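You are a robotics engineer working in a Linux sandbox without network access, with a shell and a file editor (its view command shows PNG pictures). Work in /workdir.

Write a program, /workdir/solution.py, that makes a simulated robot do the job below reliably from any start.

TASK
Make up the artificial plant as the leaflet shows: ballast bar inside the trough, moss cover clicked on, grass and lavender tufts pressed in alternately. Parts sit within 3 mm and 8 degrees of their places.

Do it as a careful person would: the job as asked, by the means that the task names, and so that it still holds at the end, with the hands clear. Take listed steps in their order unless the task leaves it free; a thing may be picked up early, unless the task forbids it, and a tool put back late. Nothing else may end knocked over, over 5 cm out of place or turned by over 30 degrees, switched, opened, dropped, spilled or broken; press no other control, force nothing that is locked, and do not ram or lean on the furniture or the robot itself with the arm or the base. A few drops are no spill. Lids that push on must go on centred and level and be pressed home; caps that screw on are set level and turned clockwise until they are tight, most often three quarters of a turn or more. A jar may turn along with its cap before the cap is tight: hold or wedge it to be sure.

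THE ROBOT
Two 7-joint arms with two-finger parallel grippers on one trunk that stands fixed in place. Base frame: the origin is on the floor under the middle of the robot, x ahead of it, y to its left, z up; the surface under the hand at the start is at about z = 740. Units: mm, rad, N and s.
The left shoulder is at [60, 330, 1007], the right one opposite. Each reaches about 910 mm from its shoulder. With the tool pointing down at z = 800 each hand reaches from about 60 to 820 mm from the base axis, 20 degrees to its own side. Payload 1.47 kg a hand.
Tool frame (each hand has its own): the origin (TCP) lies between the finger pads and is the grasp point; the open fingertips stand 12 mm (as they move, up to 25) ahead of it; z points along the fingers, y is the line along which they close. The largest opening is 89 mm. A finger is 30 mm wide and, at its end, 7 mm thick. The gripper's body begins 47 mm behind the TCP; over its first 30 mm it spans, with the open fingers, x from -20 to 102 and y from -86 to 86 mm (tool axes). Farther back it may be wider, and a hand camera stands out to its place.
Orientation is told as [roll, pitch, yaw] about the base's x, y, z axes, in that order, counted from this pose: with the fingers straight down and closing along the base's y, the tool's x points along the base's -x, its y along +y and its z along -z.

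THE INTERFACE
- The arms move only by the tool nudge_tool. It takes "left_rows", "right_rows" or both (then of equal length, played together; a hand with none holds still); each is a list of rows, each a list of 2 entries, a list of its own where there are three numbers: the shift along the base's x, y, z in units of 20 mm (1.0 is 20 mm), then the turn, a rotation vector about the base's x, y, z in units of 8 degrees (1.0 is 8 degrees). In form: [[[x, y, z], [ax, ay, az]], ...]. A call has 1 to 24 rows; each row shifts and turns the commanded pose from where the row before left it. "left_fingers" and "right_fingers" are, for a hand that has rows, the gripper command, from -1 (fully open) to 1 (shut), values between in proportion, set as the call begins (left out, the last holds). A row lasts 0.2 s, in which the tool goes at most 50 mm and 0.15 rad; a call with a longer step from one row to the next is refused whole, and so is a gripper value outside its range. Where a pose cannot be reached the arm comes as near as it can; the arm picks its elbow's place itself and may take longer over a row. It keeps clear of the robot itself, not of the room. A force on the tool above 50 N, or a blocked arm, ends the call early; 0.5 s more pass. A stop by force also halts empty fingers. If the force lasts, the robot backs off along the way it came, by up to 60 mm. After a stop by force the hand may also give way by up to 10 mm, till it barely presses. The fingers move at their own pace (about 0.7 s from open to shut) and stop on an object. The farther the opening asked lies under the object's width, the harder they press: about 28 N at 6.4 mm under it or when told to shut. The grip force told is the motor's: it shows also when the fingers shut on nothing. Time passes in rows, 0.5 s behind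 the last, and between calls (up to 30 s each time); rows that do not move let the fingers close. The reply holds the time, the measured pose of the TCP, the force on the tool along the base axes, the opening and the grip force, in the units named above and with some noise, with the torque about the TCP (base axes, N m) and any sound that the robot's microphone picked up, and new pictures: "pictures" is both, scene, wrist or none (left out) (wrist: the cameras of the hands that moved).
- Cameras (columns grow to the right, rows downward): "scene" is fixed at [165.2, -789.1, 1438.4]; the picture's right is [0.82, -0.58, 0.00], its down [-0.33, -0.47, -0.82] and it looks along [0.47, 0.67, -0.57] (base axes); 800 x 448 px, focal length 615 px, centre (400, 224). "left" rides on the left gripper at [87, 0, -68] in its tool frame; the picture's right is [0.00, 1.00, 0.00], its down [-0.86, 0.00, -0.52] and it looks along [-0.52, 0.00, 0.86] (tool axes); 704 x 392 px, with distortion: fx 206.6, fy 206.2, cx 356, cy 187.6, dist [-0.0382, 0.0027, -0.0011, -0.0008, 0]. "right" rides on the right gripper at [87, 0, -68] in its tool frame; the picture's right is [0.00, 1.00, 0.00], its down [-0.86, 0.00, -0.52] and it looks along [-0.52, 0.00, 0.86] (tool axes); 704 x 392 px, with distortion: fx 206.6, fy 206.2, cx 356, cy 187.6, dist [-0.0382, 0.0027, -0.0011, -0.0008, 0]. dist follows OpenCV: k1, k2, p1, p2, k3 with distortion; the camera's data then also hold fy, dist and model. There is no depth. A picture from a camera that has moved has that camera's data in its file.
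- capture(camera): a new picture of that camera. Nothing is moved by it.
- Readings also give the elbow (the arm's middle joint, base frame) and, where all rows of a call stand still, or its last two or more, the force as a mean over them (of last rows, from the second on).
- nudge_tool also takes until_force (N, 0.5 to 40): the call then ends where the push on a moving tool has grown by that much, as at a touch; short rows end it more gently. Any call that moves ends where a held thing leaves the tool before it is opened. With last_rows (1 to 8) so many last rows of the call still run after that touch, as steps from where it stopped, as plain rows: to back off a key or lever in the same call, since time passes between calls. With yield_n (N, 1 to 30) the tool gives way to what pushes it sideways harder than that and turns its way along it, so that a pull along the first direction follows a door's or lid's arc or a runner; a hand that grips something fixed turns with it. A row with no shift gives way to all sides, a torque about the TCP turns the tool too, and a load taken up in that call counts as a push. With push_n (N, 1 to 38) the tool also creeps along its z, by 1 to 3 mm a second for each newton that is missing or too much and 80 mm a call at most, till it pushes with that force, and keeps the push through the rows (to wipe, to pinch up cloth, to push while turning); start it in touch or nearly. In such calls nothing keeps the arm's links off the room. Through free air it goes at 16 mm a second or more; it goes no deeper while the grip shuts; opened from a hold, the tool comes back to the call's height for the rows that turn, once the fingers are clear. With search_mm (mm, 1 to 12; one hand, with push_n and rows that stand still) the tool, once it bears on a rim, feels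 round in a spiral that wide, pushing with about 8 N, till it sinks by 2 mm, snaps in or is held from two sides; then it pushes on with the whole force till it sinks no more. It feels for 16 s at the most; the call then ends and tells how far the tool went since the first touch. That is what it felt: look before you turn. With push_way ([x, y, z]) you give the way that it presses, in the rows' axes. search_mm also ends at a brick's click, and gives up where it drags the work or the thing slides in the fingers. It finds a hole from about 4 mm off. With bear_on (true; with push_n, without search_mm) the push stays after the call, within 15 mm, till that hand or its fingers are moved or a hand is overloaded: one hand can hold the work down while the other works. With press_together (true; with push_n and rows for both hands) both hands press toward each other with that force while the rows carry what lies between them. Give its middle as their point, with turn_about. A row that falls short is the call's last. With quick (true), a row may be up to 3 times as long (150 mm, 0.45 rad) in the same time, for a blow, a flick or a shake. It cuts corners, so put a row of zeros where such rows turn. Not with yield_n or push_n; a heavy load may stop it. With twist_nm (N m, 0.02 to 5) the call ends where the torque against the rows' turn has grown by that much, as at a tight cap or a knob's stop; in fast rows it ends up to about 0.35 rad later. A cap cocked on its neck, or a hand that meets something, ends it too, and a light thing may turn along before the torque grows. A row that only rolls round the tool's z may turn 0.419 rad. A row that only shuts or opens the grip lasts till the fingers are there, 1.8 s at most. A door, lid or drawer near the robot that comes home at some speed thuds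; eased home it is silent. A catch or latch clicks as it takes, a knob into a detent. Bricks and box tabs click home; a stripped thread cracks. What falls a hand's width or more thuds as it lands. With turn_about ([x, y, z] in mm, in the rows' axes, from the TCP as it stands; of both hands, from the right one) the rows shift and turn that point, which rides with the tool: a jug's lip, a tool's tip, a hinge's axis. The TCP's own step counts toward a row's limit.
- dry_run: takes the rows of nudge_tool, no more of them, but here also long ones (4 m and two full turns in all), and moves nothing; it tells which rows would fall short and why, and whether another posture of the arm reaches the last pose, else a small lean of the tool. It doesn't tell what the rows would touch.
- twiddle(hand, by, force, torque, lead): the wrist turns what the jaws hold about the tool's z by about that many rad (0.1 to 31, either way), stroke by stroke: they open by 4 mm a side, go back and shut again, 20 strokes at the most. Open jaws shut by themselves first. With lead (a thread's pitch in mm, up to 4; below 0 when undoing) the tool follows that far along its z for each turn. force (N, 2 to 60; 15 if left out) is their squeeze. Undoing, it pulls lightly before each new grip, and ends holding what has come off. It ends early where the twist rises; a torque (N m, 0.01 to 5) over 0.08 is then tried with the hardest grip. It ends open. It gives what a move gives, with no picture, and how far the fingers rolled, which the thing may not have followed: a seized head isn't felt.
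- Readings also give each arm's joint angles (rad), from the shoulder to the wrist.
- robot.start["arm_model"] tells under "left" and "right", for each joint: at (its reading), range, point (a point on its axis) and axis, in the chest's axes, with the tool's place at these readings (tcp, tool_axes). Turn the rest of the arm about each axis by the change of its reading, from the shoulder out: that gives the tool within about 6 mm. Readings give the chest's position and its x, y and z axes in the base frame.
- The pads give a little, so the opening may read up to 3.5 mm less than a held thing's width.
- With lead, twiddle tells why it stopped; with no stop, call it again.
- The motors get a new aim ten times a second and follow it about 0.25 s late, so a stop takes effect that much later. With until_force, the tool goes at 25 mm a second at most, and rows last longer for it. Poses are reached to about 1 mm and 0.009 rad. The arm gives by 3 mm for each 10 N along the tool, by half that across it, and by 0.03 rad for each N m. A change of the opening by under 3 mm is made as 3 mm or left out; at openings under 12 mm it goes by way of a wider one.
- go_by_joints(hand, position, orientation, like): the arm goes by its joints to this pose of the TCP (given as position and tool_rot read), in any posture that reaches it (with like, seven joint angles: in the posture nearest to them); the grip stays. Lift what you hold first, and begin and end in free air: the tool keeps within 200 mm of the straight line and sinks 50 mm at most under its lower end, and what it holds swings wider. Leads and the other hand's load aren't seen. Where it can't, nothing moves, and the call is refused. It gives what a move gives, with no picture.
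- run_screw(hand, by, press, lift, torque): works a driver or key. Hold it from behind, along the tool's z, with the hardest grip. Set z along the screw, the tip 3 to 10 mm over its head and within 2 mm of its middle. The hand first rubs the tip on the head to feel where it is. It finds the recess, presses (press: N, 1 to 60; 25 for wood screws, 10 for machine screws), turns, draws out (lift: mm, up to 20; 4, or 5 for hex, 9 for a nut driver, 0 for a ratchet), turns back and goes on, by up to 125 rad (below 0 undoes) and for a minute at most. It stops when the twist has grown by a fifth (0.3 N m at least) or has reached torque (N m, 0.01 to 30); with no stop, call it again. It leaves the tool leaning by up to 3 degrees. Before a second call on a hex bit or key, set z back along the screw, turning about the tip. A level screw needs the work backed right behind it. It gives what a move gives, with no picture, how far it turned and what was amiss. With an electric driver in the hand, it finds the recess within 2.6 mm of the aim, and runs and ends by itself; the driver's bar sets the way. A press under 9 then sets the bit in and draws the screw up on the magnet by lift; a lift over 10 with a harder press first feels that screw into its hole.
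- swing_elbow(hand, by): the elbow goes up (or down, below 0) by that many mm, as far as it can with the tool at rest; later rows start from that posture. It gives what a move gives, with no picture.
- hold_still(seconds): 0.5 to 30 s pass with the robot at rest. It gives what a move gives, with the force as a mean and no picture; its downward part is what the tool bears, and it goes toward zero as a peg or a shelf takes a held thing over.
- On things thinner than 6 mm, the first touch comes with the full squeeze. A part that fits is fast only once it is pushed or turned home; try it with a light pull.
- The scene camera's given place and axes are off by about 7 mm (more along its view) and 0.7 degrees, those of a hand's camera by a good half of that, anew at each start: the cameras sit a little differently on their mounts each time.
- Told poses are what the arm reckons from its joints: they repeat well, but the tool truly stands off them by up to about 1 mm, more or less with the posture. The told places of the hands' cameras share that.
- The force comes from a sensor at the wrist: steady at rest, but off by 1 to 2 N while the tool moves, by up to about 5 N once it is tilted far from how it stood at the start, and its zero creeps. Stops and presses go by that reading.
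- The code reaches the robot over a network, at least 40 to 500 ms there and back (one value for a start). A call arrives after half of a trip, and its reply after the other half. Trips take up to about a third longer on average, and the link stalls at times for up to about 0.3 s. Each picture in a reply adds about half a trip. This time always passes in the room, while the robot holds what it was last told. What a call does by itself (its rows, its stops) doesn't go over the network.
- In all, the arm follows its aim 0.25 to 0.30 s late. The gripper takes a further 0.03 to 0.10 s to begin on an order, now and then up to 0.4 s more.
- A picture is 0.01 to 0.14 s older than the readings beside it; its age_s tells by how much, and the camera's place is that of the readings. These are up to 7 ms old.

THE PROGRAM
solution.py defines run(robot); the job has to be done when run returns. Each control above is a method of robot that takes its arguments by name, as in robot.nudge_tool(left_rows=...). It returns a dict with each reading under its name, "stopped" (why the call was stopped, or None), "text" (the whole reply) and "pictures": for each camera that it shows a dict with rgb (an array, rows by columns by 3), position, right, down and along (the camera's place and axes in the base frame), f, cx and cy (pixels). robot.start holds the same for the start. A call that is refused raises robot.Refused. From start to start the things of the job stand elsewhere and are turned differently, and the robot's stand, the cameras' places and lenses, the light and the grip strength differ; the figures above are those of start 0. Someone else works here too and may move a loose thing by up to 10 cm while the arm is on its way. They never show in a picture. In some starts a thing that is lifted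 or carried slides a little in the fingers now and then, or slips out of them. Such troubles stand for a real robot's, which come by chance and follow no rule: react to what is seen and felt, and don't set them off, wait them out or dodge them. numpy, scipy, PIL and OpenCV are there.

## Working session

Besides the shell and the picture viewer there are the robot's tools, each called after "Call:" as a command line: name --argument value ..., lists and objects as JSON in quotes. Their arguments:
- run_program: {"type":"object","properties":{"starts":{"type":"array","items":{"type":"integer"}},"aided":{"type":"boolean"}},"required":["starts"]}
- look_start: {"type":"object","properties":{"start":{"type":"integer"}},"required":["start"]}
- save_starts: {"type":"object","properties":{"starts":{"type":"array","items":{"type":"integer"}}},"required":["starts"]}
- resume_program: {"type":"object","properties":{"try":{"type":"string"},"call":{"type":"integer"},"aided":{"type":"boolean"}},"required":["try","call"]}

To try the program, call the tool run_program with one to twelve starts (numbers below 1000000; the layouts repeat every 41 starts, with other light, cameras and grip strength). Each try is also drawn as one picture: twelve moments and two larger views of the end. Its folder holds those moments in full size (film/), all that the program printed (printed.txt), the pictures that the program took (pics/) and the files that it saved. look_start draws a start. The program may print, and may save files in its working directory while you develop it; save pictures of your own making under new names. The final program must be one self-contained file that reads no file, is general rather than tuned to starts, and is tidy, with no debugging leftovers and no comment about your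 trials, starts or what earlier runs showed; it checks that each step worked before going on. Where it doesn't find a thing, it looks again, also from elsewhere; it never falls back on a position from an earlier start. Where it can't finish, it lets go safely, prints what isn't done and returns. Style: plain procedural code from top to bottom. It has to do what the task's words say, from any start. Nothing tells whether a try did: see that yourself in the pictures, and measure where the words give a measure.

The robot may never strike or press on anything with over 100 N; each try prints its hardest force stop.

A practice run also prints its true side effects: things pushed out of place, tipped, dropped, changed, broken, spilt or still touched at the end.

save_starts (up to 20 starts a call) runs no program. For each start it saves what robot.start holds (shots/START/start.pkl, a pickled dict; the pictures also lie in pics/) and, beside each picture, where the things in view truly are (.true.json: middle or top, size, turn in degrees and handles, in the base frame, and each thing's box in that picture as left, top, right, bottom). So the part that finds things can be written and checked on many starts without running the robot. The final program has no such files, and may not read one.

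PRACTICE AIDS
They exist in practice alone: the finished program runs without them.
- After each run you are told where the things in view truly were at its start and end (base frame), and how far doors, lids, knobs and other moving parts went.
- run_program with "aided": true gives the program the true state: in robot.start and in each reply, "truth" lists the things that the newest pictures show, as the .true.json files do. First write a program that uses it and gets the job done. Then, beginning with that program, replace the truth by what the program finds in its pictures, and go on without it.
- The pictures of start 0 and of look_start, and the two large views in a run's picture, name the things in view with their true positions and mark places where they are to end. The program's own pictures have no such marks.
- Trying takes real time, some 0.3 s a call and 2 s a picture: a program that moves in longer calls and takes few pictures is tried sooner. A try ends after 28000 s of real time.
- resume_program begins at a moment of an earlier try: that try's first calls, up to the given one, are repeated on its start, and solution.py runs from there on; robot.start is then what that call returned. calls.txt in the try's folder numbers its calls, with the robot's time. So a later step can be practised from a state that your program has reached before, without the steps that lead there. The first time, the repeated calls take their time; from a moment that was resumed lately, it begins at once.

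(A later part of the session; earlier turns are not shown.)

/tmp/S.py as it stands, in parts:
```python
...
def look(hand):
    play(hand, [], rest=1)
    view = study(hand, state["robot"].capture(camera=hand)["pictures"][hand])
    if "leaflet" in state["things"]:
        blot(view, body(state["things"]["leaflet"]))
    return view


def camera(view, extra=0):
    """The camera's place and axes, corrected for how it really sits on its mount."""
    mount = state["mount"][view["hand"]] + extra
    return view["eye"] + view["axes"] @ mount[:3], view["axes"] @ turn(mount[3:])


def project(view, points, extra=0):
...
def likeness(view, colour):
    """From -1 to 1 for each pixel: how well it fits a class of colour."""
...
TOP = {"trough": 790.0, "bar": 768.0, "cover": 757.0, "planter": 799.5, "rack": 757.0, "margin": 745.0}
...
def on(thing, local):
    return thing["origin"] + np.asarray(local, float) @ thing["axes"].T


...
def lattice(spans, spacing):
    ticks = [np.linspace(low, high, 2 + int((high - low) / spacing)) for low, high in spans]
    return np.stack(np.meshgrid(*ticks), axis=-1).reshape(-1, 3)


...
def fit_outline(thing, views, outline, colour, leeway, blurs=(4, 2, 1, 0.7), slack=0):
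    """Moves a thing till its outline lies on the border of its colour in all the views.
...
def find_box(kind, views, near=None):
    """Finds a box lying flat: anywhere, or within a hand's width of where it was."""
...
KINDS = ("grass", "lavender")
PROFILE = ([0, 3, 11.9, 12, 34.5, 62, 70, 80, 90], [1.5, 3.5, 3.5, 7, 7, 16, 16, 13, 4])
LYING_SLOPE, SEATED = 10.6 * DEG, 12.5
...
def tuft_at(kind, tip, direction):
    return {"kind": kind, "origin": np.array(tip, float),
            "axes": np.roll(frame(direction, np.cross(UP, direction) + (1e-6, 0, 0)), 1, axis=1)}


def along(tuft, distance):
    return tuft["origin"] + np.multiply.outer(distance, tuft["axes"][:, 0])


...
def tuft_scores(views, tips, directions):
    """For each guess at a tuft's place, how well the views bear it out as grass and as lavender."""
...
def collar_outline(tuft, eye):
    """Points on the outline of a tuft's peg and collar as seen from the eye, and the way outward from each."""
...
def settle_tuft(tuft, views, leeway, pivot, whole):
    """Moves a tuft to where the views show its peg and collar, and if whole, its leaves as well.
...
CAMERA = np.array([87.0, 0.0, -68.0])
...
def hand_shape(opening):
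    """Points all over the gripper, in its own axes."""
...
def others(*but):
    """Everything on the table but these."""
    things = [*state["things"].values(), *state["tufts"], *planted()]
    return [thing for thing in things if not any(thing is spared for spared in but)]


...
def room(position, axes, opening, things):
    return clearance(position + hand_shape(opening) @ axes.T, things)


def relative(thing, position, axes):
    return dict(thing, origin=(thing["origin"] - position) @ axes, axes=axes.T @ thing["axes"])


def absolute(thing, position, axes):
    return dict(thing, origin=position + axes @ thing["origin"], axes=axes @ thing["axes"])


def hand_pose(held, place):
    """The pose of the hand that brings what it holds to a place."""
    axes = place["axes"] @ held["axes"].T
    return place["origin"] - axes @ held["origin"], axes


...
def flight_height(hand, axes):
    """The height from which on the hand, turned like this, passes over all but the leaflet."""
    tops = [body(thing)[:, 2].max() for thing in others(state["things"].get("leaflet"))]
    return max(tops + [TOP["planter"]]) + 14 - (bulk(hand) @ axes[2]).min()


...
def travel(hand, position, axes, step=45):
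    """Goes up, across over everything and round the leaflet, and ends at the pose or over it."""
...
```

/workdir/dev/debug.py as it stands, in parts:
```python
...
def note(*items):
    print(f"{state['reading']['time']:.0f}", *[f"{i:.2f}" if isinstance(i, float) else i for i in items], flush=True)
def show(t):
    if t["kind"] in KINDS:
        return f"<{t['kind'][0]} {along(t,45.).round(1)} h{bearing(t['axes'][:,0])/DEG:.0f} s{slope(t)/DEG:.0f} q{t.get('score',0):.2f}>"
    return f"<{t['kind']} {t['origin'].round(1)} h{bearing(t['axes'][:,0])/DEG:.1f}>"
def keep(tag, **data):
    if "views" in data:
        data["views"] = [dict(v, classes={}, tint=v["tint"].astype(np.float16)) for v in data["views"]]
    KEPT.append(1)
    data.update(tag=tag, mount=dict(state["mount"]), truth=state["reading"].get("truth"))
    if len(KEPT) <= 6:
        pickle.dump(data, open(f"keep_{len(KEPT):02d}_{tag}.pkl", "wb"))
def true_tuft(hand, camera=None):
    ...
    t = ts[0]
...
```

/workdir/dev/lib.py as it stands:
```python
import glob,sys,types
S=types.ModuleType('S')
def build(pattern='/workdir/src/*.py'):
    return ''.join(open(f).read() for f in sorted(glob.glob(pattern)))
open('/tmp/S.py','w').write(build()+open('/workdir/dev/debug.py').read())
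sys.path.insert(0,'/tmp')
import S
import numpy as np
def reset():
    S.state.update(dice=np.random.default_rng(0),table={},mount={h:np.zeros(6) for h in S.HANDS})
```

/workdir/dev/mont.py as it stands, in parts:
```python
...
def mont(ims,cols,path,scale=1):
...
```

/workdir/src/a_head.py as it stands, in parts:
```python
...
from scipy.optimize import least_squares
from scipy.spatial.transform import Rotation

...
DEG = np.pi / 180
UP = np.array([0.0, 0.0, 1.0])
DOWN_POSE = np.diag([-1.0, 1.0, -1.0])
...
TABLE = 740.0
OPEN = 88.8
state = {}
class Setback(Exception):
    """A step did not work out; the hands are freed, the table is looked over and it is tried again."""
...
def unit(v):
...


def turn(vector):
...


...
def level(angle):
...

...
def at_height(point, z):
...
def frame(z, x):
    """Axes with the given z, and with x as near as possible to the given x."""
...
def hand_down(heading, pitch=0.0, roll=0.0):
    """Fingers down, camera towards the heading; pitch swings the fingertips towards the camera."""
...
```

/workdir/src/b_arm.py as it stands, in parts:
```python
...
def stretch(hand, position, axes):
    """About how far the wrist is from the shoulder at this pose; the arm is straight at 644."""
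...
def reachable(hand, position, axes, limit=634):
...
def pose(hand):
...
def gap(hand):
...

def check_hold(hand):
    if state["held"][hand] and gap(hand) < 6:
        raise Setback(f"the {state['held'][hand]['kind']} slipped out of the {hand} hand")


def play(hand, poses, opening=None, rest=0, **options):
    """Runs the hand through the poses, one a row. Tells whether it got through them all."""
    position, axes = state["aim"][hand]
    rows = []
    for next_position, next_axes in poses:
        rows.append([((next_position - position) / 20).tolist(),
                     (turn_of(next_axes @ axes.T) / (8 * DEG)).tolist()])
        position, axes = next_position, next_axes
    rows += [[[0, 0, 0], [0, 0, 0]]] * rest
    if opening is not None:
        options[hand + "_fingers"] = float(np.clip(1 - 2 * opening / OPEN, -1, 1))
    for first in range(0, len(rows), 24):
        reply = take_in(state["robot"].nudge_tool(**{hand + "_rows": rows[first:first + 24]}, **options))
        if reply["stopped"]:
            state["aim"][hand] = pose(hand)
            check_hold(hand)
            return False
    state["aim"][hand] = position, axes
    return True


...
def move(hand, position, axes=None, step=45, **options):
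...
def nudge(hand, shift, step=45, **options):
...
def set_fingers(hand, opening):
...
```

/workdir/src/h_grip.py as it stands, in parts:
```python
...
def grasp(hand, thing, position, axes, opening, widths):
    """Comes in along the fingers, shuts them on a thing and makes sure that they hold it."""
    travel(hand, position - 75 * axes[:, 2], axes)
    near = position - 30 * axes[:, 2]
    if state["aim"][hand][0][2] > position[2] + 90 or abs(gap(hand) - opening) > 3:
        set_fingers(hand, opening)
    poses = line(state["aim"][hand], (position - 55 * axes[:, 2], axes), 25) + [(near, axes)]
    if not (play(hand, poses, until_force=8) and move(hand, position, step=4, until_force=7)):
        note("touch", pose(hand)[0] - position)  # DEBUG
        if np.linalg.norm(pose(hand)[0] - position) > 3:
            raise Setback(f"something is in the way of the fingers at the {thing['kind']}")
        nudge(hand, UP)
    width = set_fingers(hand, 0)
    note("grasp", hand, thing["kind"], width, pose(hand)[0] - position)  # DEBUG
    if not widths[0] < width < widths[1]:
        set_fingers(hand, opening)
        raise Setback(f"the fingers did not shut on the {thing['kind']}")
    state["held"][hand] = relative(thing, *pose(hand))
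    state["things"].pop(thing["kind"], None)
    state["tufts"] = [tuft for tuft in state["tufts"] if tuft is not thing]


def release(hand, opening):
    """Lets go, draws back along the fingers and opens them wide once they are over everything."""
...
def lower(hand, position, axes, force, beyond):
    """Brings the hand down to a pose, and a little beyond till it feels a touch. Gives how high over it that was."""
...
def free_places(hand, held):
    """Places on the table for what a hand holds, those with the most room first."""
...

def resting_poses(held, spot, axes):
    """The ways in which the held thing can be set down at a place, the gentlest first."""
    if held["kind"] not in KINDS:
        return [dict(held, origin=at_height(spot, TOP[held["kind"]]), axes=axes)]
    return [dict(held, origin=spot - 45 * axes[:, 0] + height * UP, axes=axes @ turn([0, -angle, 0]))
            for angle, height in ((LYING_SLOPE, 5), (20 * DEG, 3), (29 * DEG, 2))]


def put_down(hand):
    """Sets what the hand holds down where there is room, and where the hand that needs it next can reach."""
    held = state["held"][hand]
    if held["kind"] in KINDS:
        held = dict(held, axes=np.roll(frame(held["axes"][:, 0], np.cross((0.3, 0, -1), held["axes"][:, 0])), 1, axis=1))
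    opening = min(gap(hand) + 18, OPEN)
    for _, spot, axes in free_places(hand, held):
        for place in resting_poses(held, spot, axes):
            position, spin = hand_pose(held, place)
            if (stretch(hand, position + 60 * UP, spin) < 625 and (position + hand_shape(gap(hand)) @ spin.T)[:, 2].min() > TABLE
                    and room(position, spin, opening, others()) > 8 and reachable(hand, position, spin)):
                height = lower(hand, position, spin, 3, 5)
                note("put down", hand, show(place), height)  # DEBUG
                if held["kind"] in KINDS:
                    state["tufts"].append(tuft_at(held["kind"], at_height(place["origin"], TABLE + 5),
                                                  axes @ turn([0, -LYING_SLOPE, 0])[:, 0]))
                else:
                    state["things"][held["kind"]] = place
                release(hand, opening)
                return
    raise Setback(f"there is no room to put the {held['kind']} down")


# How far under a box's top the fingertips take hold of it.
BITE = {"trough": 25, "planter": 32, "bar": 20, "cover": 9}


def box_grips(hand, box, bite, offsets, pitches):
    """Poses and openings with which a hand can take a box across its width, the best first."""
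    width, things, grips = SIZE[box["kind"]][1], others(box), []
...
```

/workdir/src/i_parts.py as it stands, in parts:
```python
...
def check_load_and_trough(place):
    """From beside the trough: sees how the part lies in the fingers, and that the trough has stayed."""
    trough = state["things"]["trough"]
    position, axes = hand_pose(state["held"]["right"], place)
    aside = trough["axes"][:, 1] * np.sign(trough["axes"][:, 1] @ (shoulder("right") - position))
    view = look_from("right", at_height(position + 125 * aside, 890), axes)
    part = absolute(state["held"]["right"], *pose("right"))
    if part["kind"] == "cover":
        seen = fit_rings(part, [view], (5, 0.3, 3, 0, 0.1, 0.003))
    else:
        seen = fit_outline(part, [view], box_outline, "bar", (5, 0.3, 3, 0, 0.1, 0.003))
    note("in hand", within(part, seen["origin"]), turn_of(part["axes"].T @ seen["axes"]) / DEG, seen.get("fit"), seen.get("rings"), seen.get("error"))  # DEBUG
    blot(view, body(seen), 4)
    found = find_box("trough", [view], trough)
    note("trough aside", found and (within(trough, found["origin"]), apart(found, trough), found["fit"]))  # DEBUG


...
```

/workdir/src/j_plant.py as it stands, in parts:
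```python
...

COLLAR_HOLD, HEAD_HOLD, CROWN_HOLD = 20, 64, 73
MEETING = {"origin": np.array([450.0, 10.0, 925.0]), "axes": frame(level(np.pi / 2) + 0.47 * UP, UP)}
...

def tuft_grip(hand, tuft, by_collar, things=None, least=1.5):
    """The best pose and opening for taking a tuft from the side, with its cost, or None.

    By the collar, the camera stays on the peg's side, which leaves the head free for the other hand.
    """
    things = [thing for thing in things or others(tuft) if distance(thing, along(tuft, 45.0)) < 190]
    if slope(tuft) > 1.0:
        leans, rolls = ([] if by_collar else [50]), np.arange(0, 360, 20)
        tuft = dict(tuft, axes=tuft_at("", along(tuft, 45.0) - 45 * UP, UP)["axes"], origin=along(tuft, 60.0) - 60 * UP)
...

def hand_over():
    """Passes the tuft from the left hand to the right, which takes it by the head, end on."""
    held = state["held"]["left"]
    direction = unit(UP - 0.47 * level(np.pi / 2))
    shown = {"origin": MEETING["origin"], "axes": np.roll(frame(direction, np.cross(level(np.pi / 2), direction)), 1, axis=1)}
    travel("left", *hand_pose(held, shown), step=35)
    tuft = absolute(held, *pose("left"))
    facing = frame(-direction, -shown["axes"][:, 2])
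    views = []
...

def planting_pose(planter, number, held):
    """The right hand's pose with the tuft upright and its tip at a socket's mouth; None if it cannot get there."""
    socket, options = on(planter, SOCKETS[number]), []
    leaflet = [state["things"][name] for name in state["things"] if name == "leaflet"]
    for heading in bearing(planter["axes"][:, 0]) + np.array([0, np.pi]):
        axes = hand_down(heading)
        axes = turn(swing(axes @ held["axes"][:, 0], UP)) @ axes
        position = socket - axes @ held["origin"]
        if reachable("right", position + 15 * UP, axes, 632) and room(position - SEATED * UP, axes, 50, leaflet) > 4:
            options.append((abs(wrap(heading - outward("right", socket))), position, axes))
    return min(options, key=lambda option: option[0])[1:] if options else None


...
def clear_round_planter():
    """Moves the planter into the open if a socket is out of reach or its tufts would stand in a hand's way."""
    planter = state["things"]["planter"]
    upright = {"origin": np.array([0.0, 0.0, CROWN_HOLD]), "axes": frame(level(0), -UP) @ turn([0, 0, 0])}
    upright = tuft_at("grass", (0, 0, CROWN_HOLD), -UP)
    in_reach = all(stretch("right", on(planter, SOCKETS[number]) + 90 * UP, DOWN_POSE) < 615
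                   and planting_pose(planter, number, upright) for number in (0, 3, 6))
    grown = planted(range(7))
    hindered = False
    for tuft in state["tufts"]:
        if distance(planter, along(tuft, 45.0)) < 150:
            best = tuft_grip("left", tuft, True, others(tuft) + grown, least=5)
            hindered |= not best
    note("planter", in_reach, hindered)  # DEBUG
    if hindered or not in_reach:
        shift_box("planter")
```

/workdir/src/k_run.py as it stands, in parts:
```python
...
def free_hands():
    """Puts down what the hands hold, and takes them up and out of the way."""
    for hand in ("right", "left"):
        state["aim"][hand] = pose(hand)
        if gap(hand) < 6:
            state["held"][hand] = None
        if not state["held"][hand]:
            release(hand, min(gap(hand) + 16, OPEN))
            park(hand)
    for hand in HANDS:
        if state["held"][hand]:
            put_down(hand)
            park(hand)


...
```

View /workdir/dev/a.png

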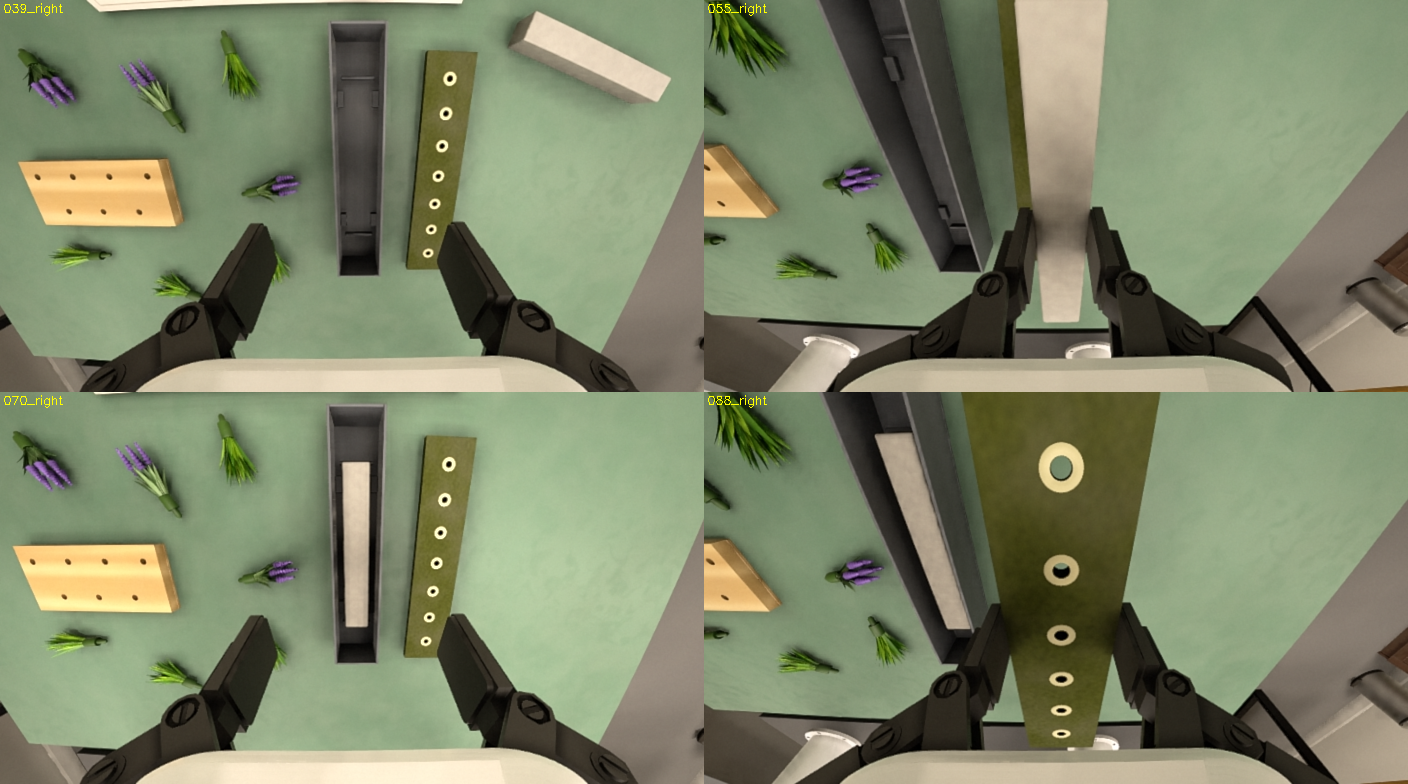

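```bash
cd /workdir && python3 - <<'E'
import re
def sub(path, old, new):
    s=open(path).read(); assert s.count(old)==1,(path,old[:60],s.count(old)); open(path,'w').write(s.replace(old,new))
def between(path, a, b, new):
    s=open(path).read(); i=s.index(a); j=s.index(b,i) if b else len(s); open(path,'w').write(s[:i]+new+s[j:])
open('dev/ed.py','w').write('''
def sub(path, old, new):
    path='/workdir/src/'+path; s=open(path).read(); assert s.count(old)==1,(path,old[:60],s.count(old)); open(path,'w').write(s.replace(old,new))
def between(path, a, b, new):
    path='/workdir/src/'+path; s=open(path).read(); i=s.index(a); j=s.index(b,i+1) if b else len(s); open(path,'w').write(s[:i]+new+s[j:])
''')
E
cat > /tmp/e.py <<'E'
import sys; sys.path.insert(0,'/workdir/dev')
from ed import *
between('j_plant.py','COLLAR_HOLD, HEAD_HOLD','def tuft_grip','''COLLAR_HOLD, HEAD_HOLD = 19, 64
MEETING = np.array([480.0, 20.0, 900.0])


''')
sub('j_plant.py','''        held = state["held"][hand]
        direction = unit(held["axes"][:, 0] * (1, 0, 1))
        state["held"][hand] = tuft_at(held["kind"], held["origin"] * (1, 0, 1), direction)
        state["held"][hand]["axes"] = np.roll(frame(direction, np.cross((0, 0, -1), direction)), 1, axis=1)
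''','''        state["held"][hand] = between_fingers(state["held"][hand])
''')
between('j_plant.py','def hand_over','def planting_pose','''def between_fingers(held):
    """A held tuft, set squarely into the plane between the fingers."""
    direction = unit(held["axes"][:, 0] * (1, 0, 1))
    return dict(held, origin=held["origin"] * (1, 0, 1), axes=np.column_stack([direction, (0, 1, 0), np.cross(direction, (0, 1, 0))]))


def droop(held):
    """How far a tuft held by its collar has swung from across the fingers towards their tips."""
    return np.arctan2(held["axes"][2, 0], -held["axes"][0, 0])


def find_offered(views):
    """Where the tuft is in the left hand, however it may have swung between the fingers."""
    position, axes = pose("left")
    angles, x, z = lattice([(-40, 115), (-20, 20), (0, 32)], 4).T
    directions = np.column_stack([-np.cos(angles * DEG), 0 * x, np.sin(angles * DEG)])
    tips = np.column_stack([x, 0 * x, z]) - COLLAR_HOLD * directions
    kind = state["held"]["left"]["kind"]
    best = tuft_scores(views, position + tips @ axes.T, directions @ axes.T)[KINDS.index(kind)].argmax()
    rough = absolute(between_fingers(tuft_at(kind, tips[best], directions[best])), position, axes)
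    return settle_tuft(rough, views, (3, 2, 3, 0, 0.07, 0.02), 45, True)


def facing(tuft):
    """The right hand's axes for taking an offered tuft end on, its camera away from the left hand."""
    return frame(-tuft["axes"][:, 0], -tuft["axes"][:, 2])


def offer():
    """Holds the tuft out, head up, and finds it with the right camera. Gives its place."""
    for _ in range(3):
        held = state["held"]["left"]
        axes = hand_down(np.pi / 2, -np.clip(droop(held) + 65 * DEG, 40 * DEG, 95 * DEG))
        travel("left", MEETING, axes, step=35)
        tuft, views = absolute(held, *pose("left")), []
        for spin in (-80, 0):
            travel("right", along(tuft, 150.0), facing(tuft) @ turn([0, 0, spin * DEG]))
            views.append(look("right"))
        check_hold("left")
        seen = find_offered(views)
        note("offered", droop(held) / DEG, droop(relative(seen, *pose("left"))) / DEG, show(seen), true_tuft("right"))  # DEBUG
        keep("offered", tuft=tuft, seen=seen, views=views, left=pose("left"))  # DEBUG
        if seen["score"] < 0.4:
            break
        state["held"]["left"] = between_fingers(relative(seen, *pose("left")))
        if abs(droop(state["held"]["left"]) - droop(held)) < 12 * DEG:
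            return seen
        nudge("right", (0, -120, 20))
    raise Setback("the tuft in the left hand is not to be made out")


def hand_over():
    """Passes the tuft from the left hand to the right, which takes it by the head, end on."""
    tuft = offer()
    axes, (position, left_axes) = facing(tuft), pose("left")
    left = position + hand_shape(gap("left")) @ left_axes.T
    hold = next((hold for hold in np.arange(67.0, 80) if
                 cdist(along(tuft, hold) + hand_shape(32) @ axes.T, left).min() > 8), 80.0)
    move("right", along(tuft, 125.0), axes, opening=58, rest=2)
    if not move("right", along(tuft, hold), step=6, until_force=5):
        nudge("right", -60 * axes[:, 2], step=15)
        raise Setback("the right hand met the tuft before its fingers were round it")
    width = set_fingers("right", 0)
    note("received", hold, width, state["reading"]["right_ft_force"])  # DEBUG
    if not 26 < width < 36:
        set_fingers("right", 58)
        nudge("right", -60 * axes[:, 2], step=15)
        raise Setback("the right hand did not get hold of the tuft")
    state["held"] = {"left": None, "right": dict(relative(tuft, *pose("right")), width=width)}
    set_fingers("left", 45)
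    nudge("left", -35 * left_axes[:, 2], step=12)
    nudge("left", (0, 60, 0), step=20, opening=OPEN)


def in_hand(view, hand):
    """The view with its place told in a hand's own axes."""
    position, axes = pose(hand)
    return dict(view, eye=(view["eye"] - position) @ axes, axes=axes.T @ view["axes"])


def inspect_held():
    """Finds how the tuft sits in the right hand, which turns it round before the left camera."""
    spot = at_height(MEETING, max(flight_height("right", DOWN_POSE), 930)) - (0, 30, 0)
    watching, views = hand_down(np.pi / 2, -55 * DEG), []
    move("right", spot, hand_down(-2 * np.pi / 3), step=20)
    move("left", spot + (0, 165, -45) - watching @ CAMERA, watching, step=20)
    for heading in (-120, -45, 30):
        move("right", spot, hand_down(heading * DEG))
        views.append(in_hand(look("left"), "right"))
    own = in_hand(look("right"), "right")
    check_hold("right")
    guess = state["held"]["right"]
    rough = settle_tuft(guess, views, (6, 3, 3, 0, 0.1, 0.1), HEAD_HOLD, False)
    held = fit_outline(rough, views, collar_outline, "green", (3, 3, 3, 0, 0.06, 0.06), (1.5, 1, 0.7), slack=3)
    note("inspect", held["origin"], along(held, 45.0), held["fit"], rough["score"], rough["origin"], true_tuft("right"))  # DEBUG
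    keep("inspect", guess=guess, held=held, views=views + [own], right=pose("right"))  # DEBUG
    if held["fit"] < 0.7:
        raise Setback("the tuft's peg is not to be made out")
    state["held"]["right"] = held


''')
sub('j_plant.py','''    upright = {"origin": np.array([0.0, 0.0, CROWN_HOLD]), "axes": frame(level(0), -UP) @ turn([0, 0, 0])}
    upright = tuft_at("grass", (0, 0, CROWN_HOLD), -UP)
''','''    upright = tuft_at("grass", (0, 0, HEAD_HOLD), -UP)
''')
sub('a_head.py','from scipy.spatial.transform','from scipy.spatial.distance import cdist\nfrom scipy.spatial.transform')
between('b_arm.py','def check_hold','def play','''def holds(hand):
    held = state["held"][hand]
    return bool(held) and gap(hand) > 0.42 * held["width"]


def check_hold(hand):
    if state["held"][hand] and not holds(hand):
        raise Setback(f"the {state['held'][hand]['kind']} slipped out of the {hand} hand")


''')
sub('b_arm.py','''            state["aim"][hand] = pose(hand)
            check_hold(hand)
''','''            state["aim"][hand] = pose(hand)
            if "force" not in reply["stopped"]: note("stopped", reply["stopped"], gap(hand))  # DEBUG
            check_hold(hand)
''')
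sub('h_grip.py','''    state["held"][hand] = relative(thing, *pose(hand))
''','''    state["held"][hand] = dict(relative(thing, *pose(hand)), width=width)
''')
sub('j_plant.py','''        state["held"]["left"] = between_fingers(relative(seen, *pose("left")))
''','''        state["held"]["left"] = dict(between_fingers(relative(seen, *pose("left"))), width=held["width"])
''')
between('h_grip.py','def resting_poses','# How far under','''def resting_poses(held, spot, axes):
    """The ways in which the held thing can be set down at a place, the gentlest first."""
    if held["kind"] not in KINDS:
        return [dict(held, origin=at_height(spot, TOP[held["kind"]]), axes=axes)]
    places = []
    for angle, flip in itertools.product((10.6, 25, -10, 40, -25, 55, -40, -55, 70), (0, np.pi)):
        place = dict(held, axes=axes @ turn([0, -angle * DEG, 0]) @ turn([flip, 0, 0]))
        lowest = np.min(np.array(PROFILE[0]) * np.sin(angle * DEG) - np.array(PROFILE[1]) * np.cos(angle * DEG))
        places.append(dict(place, origin=at_height(spot - 45 * axes[:, 0], TABLE - lowest)))
    return places


def put_down(hand):
    """Sets what the hand holds down where there is room, and where the hand that needs it next can reach."""
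    held = state["held"][hand]
    if held["kind"] in KINDS:
        held = between_fingers(held)
    opening = min(gap(hand) + 18, OPEN)
    for _, spot, axes in free_places(hand, held):
        for place in resting_poses(held, spot, axes):
            position, spin = hand_pose(held, place)
            if (spin[2, 2] < -0.75 and stretch(hand, position + 60 * UP, spin) < 625
                    and (position + hand_shape(gap(hand)) @ spin.T)[:, 2].min() > TABLE
                    and room(position, spin, opening, others()) > 8 and reachable(hand, position, spin)):
                height = lower(hand, position, spin, 3, 5)
                note("put down", hand, show(place), height)  # DEBUG
                if held["kind"] in KINDS:
                    state["tufts"].append(tuft_at(held["kind"], at_height(place["origin"], TABLE + 5),
                                                  axes @ turn([0, -LYING_SLOPE, 0])[:, 0]))
                else:
                    state["things"][held["kind"]] = place
                release(hand, opening)
                return
    raise Setback(f"there is no room to put the {held['kind']} down")


''')
sub('k_run.py','''        if gap(hand) < 6:
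            state["held"][hand] = None
        if not state["held"][hand]:
''','''        if not holds(hand):
''')
sub('i_parts.py','''    found = find_box("trough", [view], trough)
''','''    found = fit_outline(trough, [view], box_outline, "trough", (3, 3, 0, 0, 0, 0.02), (2, 1, 0.7))
''')
E
python3 /tmp/e.py && sed -i 's/if len(KEPT) <= 6:/if len(KEPT) <= 14:/' dev/debug.py && python3 dev/build.py
```

```text
1546 lines
```

Call:
run_program --starts '[0]' --aided true

```text
start 0: the program ran to its end; ended at 683 s after 404 calls; force stops 0; side effects: none; picture: runs/018_start0/film.png
truly, at the start (base frame, mm): plant trough middle [589.0, -123.0, 765.0], turned 0.0 degrees; ballast bar middle [714.0, -403.0, 754.0], turned -108.0 degrees; moss cover middle [574.0, -228.0, 748.0], turned -1.0 degrees; grass tuft middle [444.0, 322.0, 753.0], turned -173.0 degrees; lavender tuft middle [557.0, -2.0, 753.0], turned 3.0 degrees; grass tuft middle [441.0, 6.0, 753.0], turned -74.0 degrees; lavender tuft middle [672.0, 123.0, 753.0], turned 113.0 degrees; grass tuft middle [704.0, 20.0, 753.0], turned -71.0 degrees; lavender tuft middle [705.0, 271.0, 753.0], turned -50.0 degrees; grass tuft middle [385.0, 171.0, 753.0], turned 137.0 degrees; tuft rack middle [550.0, 245.0, 748.0], turned -90.0 degrees
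truly, at the end (base frame, mm): plant trough middle [540.0, -280.0, 765.0], turned -30.0 degrees; moss cover middle [540.0, -280.0, 791.0], turned -30.0 degrees; grass tuft middle [641.0, -339.0, 832.0], turned 100.0 degrees; lavender tuft middle [557.0, -2.0, 753.0], turned 3.0 degrees; grass tuft middle [550.0, -229.0, 753.0], turned 93.0 degrees; tuft rack middle [550.0, 245.0, 748.0], turned -90.0 degrees
.4, 27.4)
430 socket 2 [-0.34 -0.3   0.  ] [2, 3, 4, 5] 0.09
437 peg -2.15 [ 0.23 -1.02  2.15] [-0.1, 0.3, 0.4]
441 peg -2.35 [ 2.53 -0.92  2.35] [-0.1, 0.2, 0.6]
446 peg 7.65 [-2.07 -1.12 -7.65] [1.1, 2.7, 1.0]
448 press 17 ['heard: snap'] [-1.17 -0.92 -9.65] [-3.3, 2.5, 16.1]
454 STEP plant (4,) 0
454 chosen <g [379.1 164.7 751.8] h47 s11 q0.44> left True 1.50 13.73 34
467 examine <g [381.1 169.3 753.3] h52 s11 q1.61>
480 grasp left grass 13.90 [0.82 0.2  0.51]
484 stopped stopped in row 4 (left hand): the held thing left the tool; the commanded pose is now the measured one 0.00
Setback: the grass slipped out of the left hand.
516 survey <leaflet [840.6 -28.  871.7] h90.0> <rack [549.2 245.3 757. ] h90.1> <planter [ 540.6 -280.   799.5] h150.1> <l [556.8  -5.  752.2] h-77 s10 q0.59> <l [704.9 273.1 752. ] h-137 s9 q0.49> <l [671.  124.5 751.9] h23 s10 q0.47> <g [709.3  23.  752. ] h-162 s10 q0.40> <g [304.2  92.5 751.8] h66 s9 q0.37> <g [ 642.  -338.4  832. ] h0 s90 q0.00> <g [ 574.4 -299.4  832. ] h0 s90 q0.00>
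516 STEP plant (4,) 1
516 chosen <g [304.2  92.5 751.8] h66 s9 q0.37> left True 1.50 13.74 34
525 examine <g [303.8  93.9 753.6] h62 s11 q1.59>
539 grasp left grass 13.90 [0.63 0.51 0.41]
559 offered -10.16 -11.99 <g [482.1 -10.  954.1] h-87 s67 q1.10> ('g', [481.0, -10.0, 957.0], -96.0, 25, array([  0.53,  -0.22, 101.  ]), 88.3, 0.0)
567 received 69.00 32.40 [-2.4, 0.1, 0.9]
586 inspect [-4.16 -0.73 65.04] [-4.86  0.16 20.05] 0.68 0.82 [-3.46  0.56 65.42] ('g', [479.0, -11.0, 940.0], 25.0, 2, array([-1.45,  0.21, 22.3 ]), 32.4, 28.2)
Setback: the tuft's peg is not to be made out.
604 put down right <g [436.6 -29.6 777.7] h150 s55 q1.10> 0.16
637 survey <leaflet [840.6 -32.  871.7] h90.0> <rack [549.3 245.3 757. ] h90.2> <planter [ 540.3 -279.6  799.5] h149.9> <l [554.6  -1.7 751.8] h-76 s8 q0.61> <g [444.  -34.2 752.2] h152 s10 q0.49> <l [671.5 122.4 751.9] h23 s11 q0.49> <l [705.9 270.3 751.8] h-137 s10 q0.43> <g [709.4  22.6 752.2] h-164 s10 q0.43> <g [ 641.6 -338.3  832. ] h0 s90 q0.00> <g [ 574.1 -299.2  832. ] h0 s90 q0.00>
637 STEP plant (4,) 2
637 chosen <g [444.  -34.2 752.2] h152 s10 q0.49> left True 1.50 1.35 34
646 examine <g [442.5 -33.6 753.7] h154 s11 q1.57>
660 grasp left grass 13.90 [0.54 0.39 0.57]
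668 stopped stopped in row 17 (left hand): the held thing left the tool; the commanded pose is now the measured one 0.00
Setback: the grass slipped out of the left hand.
Not finished: the grass slipped out of the left hand.
683 END 2
```

```bash
cd /workdir && tail -n +20 runs/018_start0/printed.txt | head -36 | cut -c1-260
```

```text
146 measure right <trough [ 589.9 -122.3  790. ] h0.2> 1.00 1.40 None None
147 bar seated [-1.36  0.4   0.  ] [ 0.    0.   -0.67] 1.00
147 STEP click_cover_on () 0
149 measure right <trough [ 590.  -122.4  790. ] h0.2> 1.00 0.18 None None
152 measure right <cover [ 575.2 -227.7  757. ] h-0.8> 1.00 1.00 [0, 1, 2, 3, 4, 5, 6] 0.05
163 grasp right cover 58.10 [-0.44 -0.56 -0.65]
167 in hand [ 0.04 -0.13  0.28] [-0.    0.08 -0.  ] 1.00 [2, 3, 4, 5] 0.07
167 trough aside (array([-0.03,  1.02,  0.  ]), np.float64(1.739044809487297), np.float64(1.0))
174 cover lowered 1.00 [0.3, 0.5, 0.6]
177 cover pressed ['heard: snap'] [ 589.7 -121.7  810.4] [-11.0, -4.2, 26.0]
183 STEP clear_round_planter () 0
183 planter False True
187 measure right <planter [ 590.4 -122.2  799.5] h-0.0> 1.00 0.79 [0, 1, 2, 3, 4, 5, 6] 0.13
198 grasp right planter 58.10 [ 0.28 -0.24 -0.15]
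208 put down right <planter [ 540.  -280.   799.5] h-30.0> 0.20
215 STEP calibrate ('left', 'planter') 0
222 measure left <planter [ 543.3 -279.   799.5] h149.8> 1.00 3.88 [0, 1, 2, 3, 4, 5, 6] 0.31
236 calibrate left [ 1.11  2.08  1.95 -0.    0.01 -0.  ] 18 0.06 <planter [ 539.1 -280.1  799.5] h149.9>
236 STEP survey () 0
256 survey <leaflet [840.6 -36.  871.7] h90.0> <rack [548.8 245.3 757. ] h90.1> <planter [ 540.2 -280.   799.5] h150.1> <l [705.8 271.5 751.7] h-140 s10 q0.51> <g [444.2 315.1 752. ] h88 s10 q0.51> <l [557.6  -6.2 752.5] h-72 s10 q0.47> <g [379.1 164.7 751.8] 
256 STEP plant (0,) 0
256 chosen <g [444.2 315.1 752. ] h88 s10 q0.51> left True 1.50 1.38 34
265 examine <g [442.4 318.6 753.6] h90 s11 q1.50>
276 grasp left grass 13.90 [ 0.54 -0.98  1.33]
294 offered -10.19 -11.88 <g [482.1 -13.6 913.6] h-90 s66 q1.10> ('g', [482.0, -13.0, 915.0], 36.0, 25, array([  2.42,  -1.2 , 100.9 ]), 88.8, 0.1)
302 received 67.00 31.90 [-0.5, 0.2, 0.7]
322 inspect [-2.28  1.07 63.38] [-0.96  2.55 18.42] 0.73 0.82 [-2.28  1.65 64.02] ('g', [479.0, -10.0, 909.0], 159.0, 2, array([-0.9 ,  0.44, 20.7 ]), 31.9, 27.8)
330 socket 0 [-0.49 -0.41  0.  ] [0, 1, 2] 0.11
336 peg -1.45 [0.14 0.15 1.45] [-0.2, 0.1, 0.4]
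340 peg -1.65 [ 4.34 -0.35  1.65] [0.0, 0.1, 0.5]
345 peg 8.85 [-1.86 -1.15 -8.85] [-0.5, 0.1, 2.7]
347 press 17 ['heard: snap'] [ -0.16  -1.55 -10.35] [-6.4, 0.1, 16.9]
353 STEP plant (2,) 0
353 chosen <g [445.4   6.  751.8] h-167 s10 q0.36> left True 1.50 1.40 34
364 examine <g [443.1   5.9 753.7] h-167 s11 q1.48>
378 grasp left grass 13.90 [ 1.2  -1.61  0.28]
```

View /workdir/runs/018_start0/film.png

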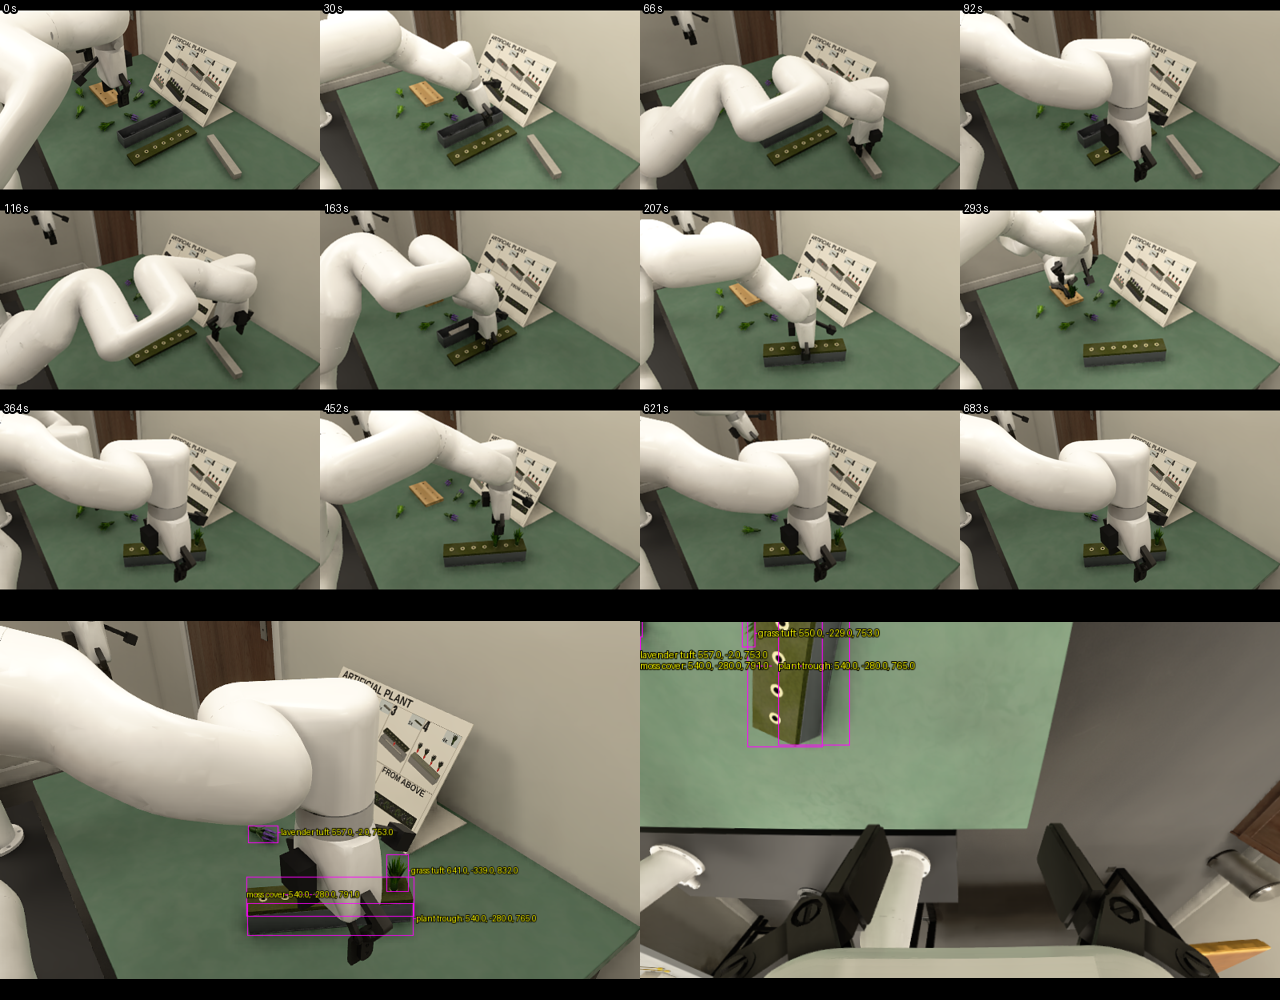

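```bash
cd /workdir && head -19 runs/018_start0/printed.txt | cut -c1-200; echo ...; sed -n 56,61p runs/018_start0/printed.txt | cut -c1-220; ls runs/018_start0/*.pkl
```

```text
8 STEP survey () 0
23 survey <leaflet [844.6 -28.  871.7] h90.0> <rack [552.6 250.4 757. ] h90.0> <trough [ 596.4 -118.8  790. ] h0.2> <bar [ 723.7 -402.6  768. ] h72.6> <cover [ 581.8 -226.4  757. ] h-0.7> <l [560.9  -
23 STEP calibrate ('right', 'cover') 0
32 measure right <cover [ 581.  -227.6  757. ] h-0.7> 1.00 1.48 [0, 1, 2, 3, 4, 5, 6] 0.80
45 calibrate right [-0.41  3.58  4.32 -0.01  0.    0.  ] 19 0.10 <cover [ 575.3 -227.6  757. ] h-0.7>
45 STEP put_bar_in () 0
50 measure right <trough [ 590.5 -122.7  790. ] h0.5> 1.00 7.55 None None
56 measure right <bar [ 715.8 -403.5  768. ] h72.5> 1.00 8.04 None None
66 grasp right bar 30.00 [ 0.34  1.02 -1.13]
68 stopped stopped in row 2 (right hand): the held thing left the tool; the commanded pose is now the measured one 0.00
Setback: the bar slipped out of the right hand.
103 survey <leaflet [840.6 -28.  871.7] h90.0> <rack [550.9 245.3 757. ] h89.2> <trough [ 590.3 -122.4  790. ] h0.1> <bar [ 715.9 -404.1  768. ] h75.1> <cover [ 575.6 -227.1  757. ] h-0.9> <l [558.   
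103 STEP put_bar_in () 1
110 measure right <trough [ 590.5 -122.7  790. ] h0.5> 1.00 1.40 None None
114 measure right <bar [ 715.8 -403.8  768. ] h74.6> 1.00 1.03 None None
125 grasp right bar 30.00 [ 0.59 -0.88  0.07]
130 in hand [-0.29 -0.32 -0.94] [-0.    0.23  0.13] 0.86 None None
130 trough aside (array([-1.89,  0.7 ,  0.  ]), np.float64(2.662786948859549), np.float64(1.0))
138 bar lowered 0.70 [-0.1, 0.2, -2.2]
...
394 offered -9.91 -7.11 <g [483.3  -9.7 956.1] h-88 s62 q0.98> ('g', [482.0, -10.0, 959.0], 4.0, 28, array([ -0.88,  -0.25, 101.54]), 88.8, 0.0)
402 received 67.00 32.40 [-2.9, 0.9, 1.4]
422 inspect [-2.79 -0.38 61.77] [-4.28 -0.48 16.8 ] 0.76 0.83 [-3.17  0.25 62.17] ('g', [479.0, -11.0, 940.0], 124.0, 1, array([-1.41,  0.44, 19.3 ]), 32.4, 27.4)
430 socket 2 [-0.34 -0.3   0.  ] [2, 3, 4, 5] 0.09
437 peg -2.15 [ 0.23 -1.02  2.15] [-0.1, 0.3, 0.4]
441 peg -2.35 [ 2.53 -0.92  2.35] [-0.1, 0.2, 0.6]
runs/018_start0/keep_01_offered.pkl
runs/018_start0/keep_02_inspect.pkl
runs/018_start0/keep_03_offered.pkl
runs/018_start0/keep_04_inspect.pkl
runs/018_start0/keep_05_offered.pkl
runs/018_start0/keep_06_inspect.pkl
```

```bash
cd /workdir && cat > dev/t_insp.py <<'E'
import sys; sys.path.insert(0,'/workdir/dev')
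from lib import *
import pickle,cv2,glob
from mont import mont
reset()
def load(f):
    d=pickle.load(open(f,'rb')); S.state['mount']=d['mount']
    for v in d['views']: v['tint']=v['tint'].astype(np.float32); v['classes']={}
    return d
def rgb(v):
    t=v['tint']; g=t[...,2]
    return np.clip(np.exp(np.dstack([t[...,0]+g,g,t[...,1]+g]))*120,0,255).astype(np.uint8)
def crop(v,tuft,half=45,k=4,at=30.,cls=None,outline=True):
    c=S.project(v,S.along(tuft,at)); x0,y0=int(c[0])-half,int(c[1])-half
    im=rgb(v) if cls is None else np.dstack([((S.likeness(v,cls)+1)*127).astype(np.uint8)]*3)
    im=cv2.warpAffine(im,np.array([[k,0,-x0*k],[0,k,-y0*k]],float),(2*half*k,2*half*k),flags=cv2.INTER_LINEAR)
    if outline:
        for p in S.project(v,S.on(tuft,S.collar_outline(tuft,S.camera(v)[0])[0])):
            cv2.circle(im,(int((p[0]-x0)*k),int((p[1]-y0)*k)),1,(255,0,0),-1)
    return im
if __name__=='__main__':
    ims=[]
    for f in sorted(glob.glob(sys.argv[1])):
        d=load(f)
        ims+=[crop(v,d['held']) for v in d['views']]
        if len(sys.argv)>2: ims+=[crop(v,d['held'],cls='green') for v in d['views']]
    mont(ims,4,'/workdir/dev/a.png',1)
E
python3 dev/t_insp.py 'runs/018_start0/keep_0[24]_inspect.pkl' c
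```

```text
(no output)
```

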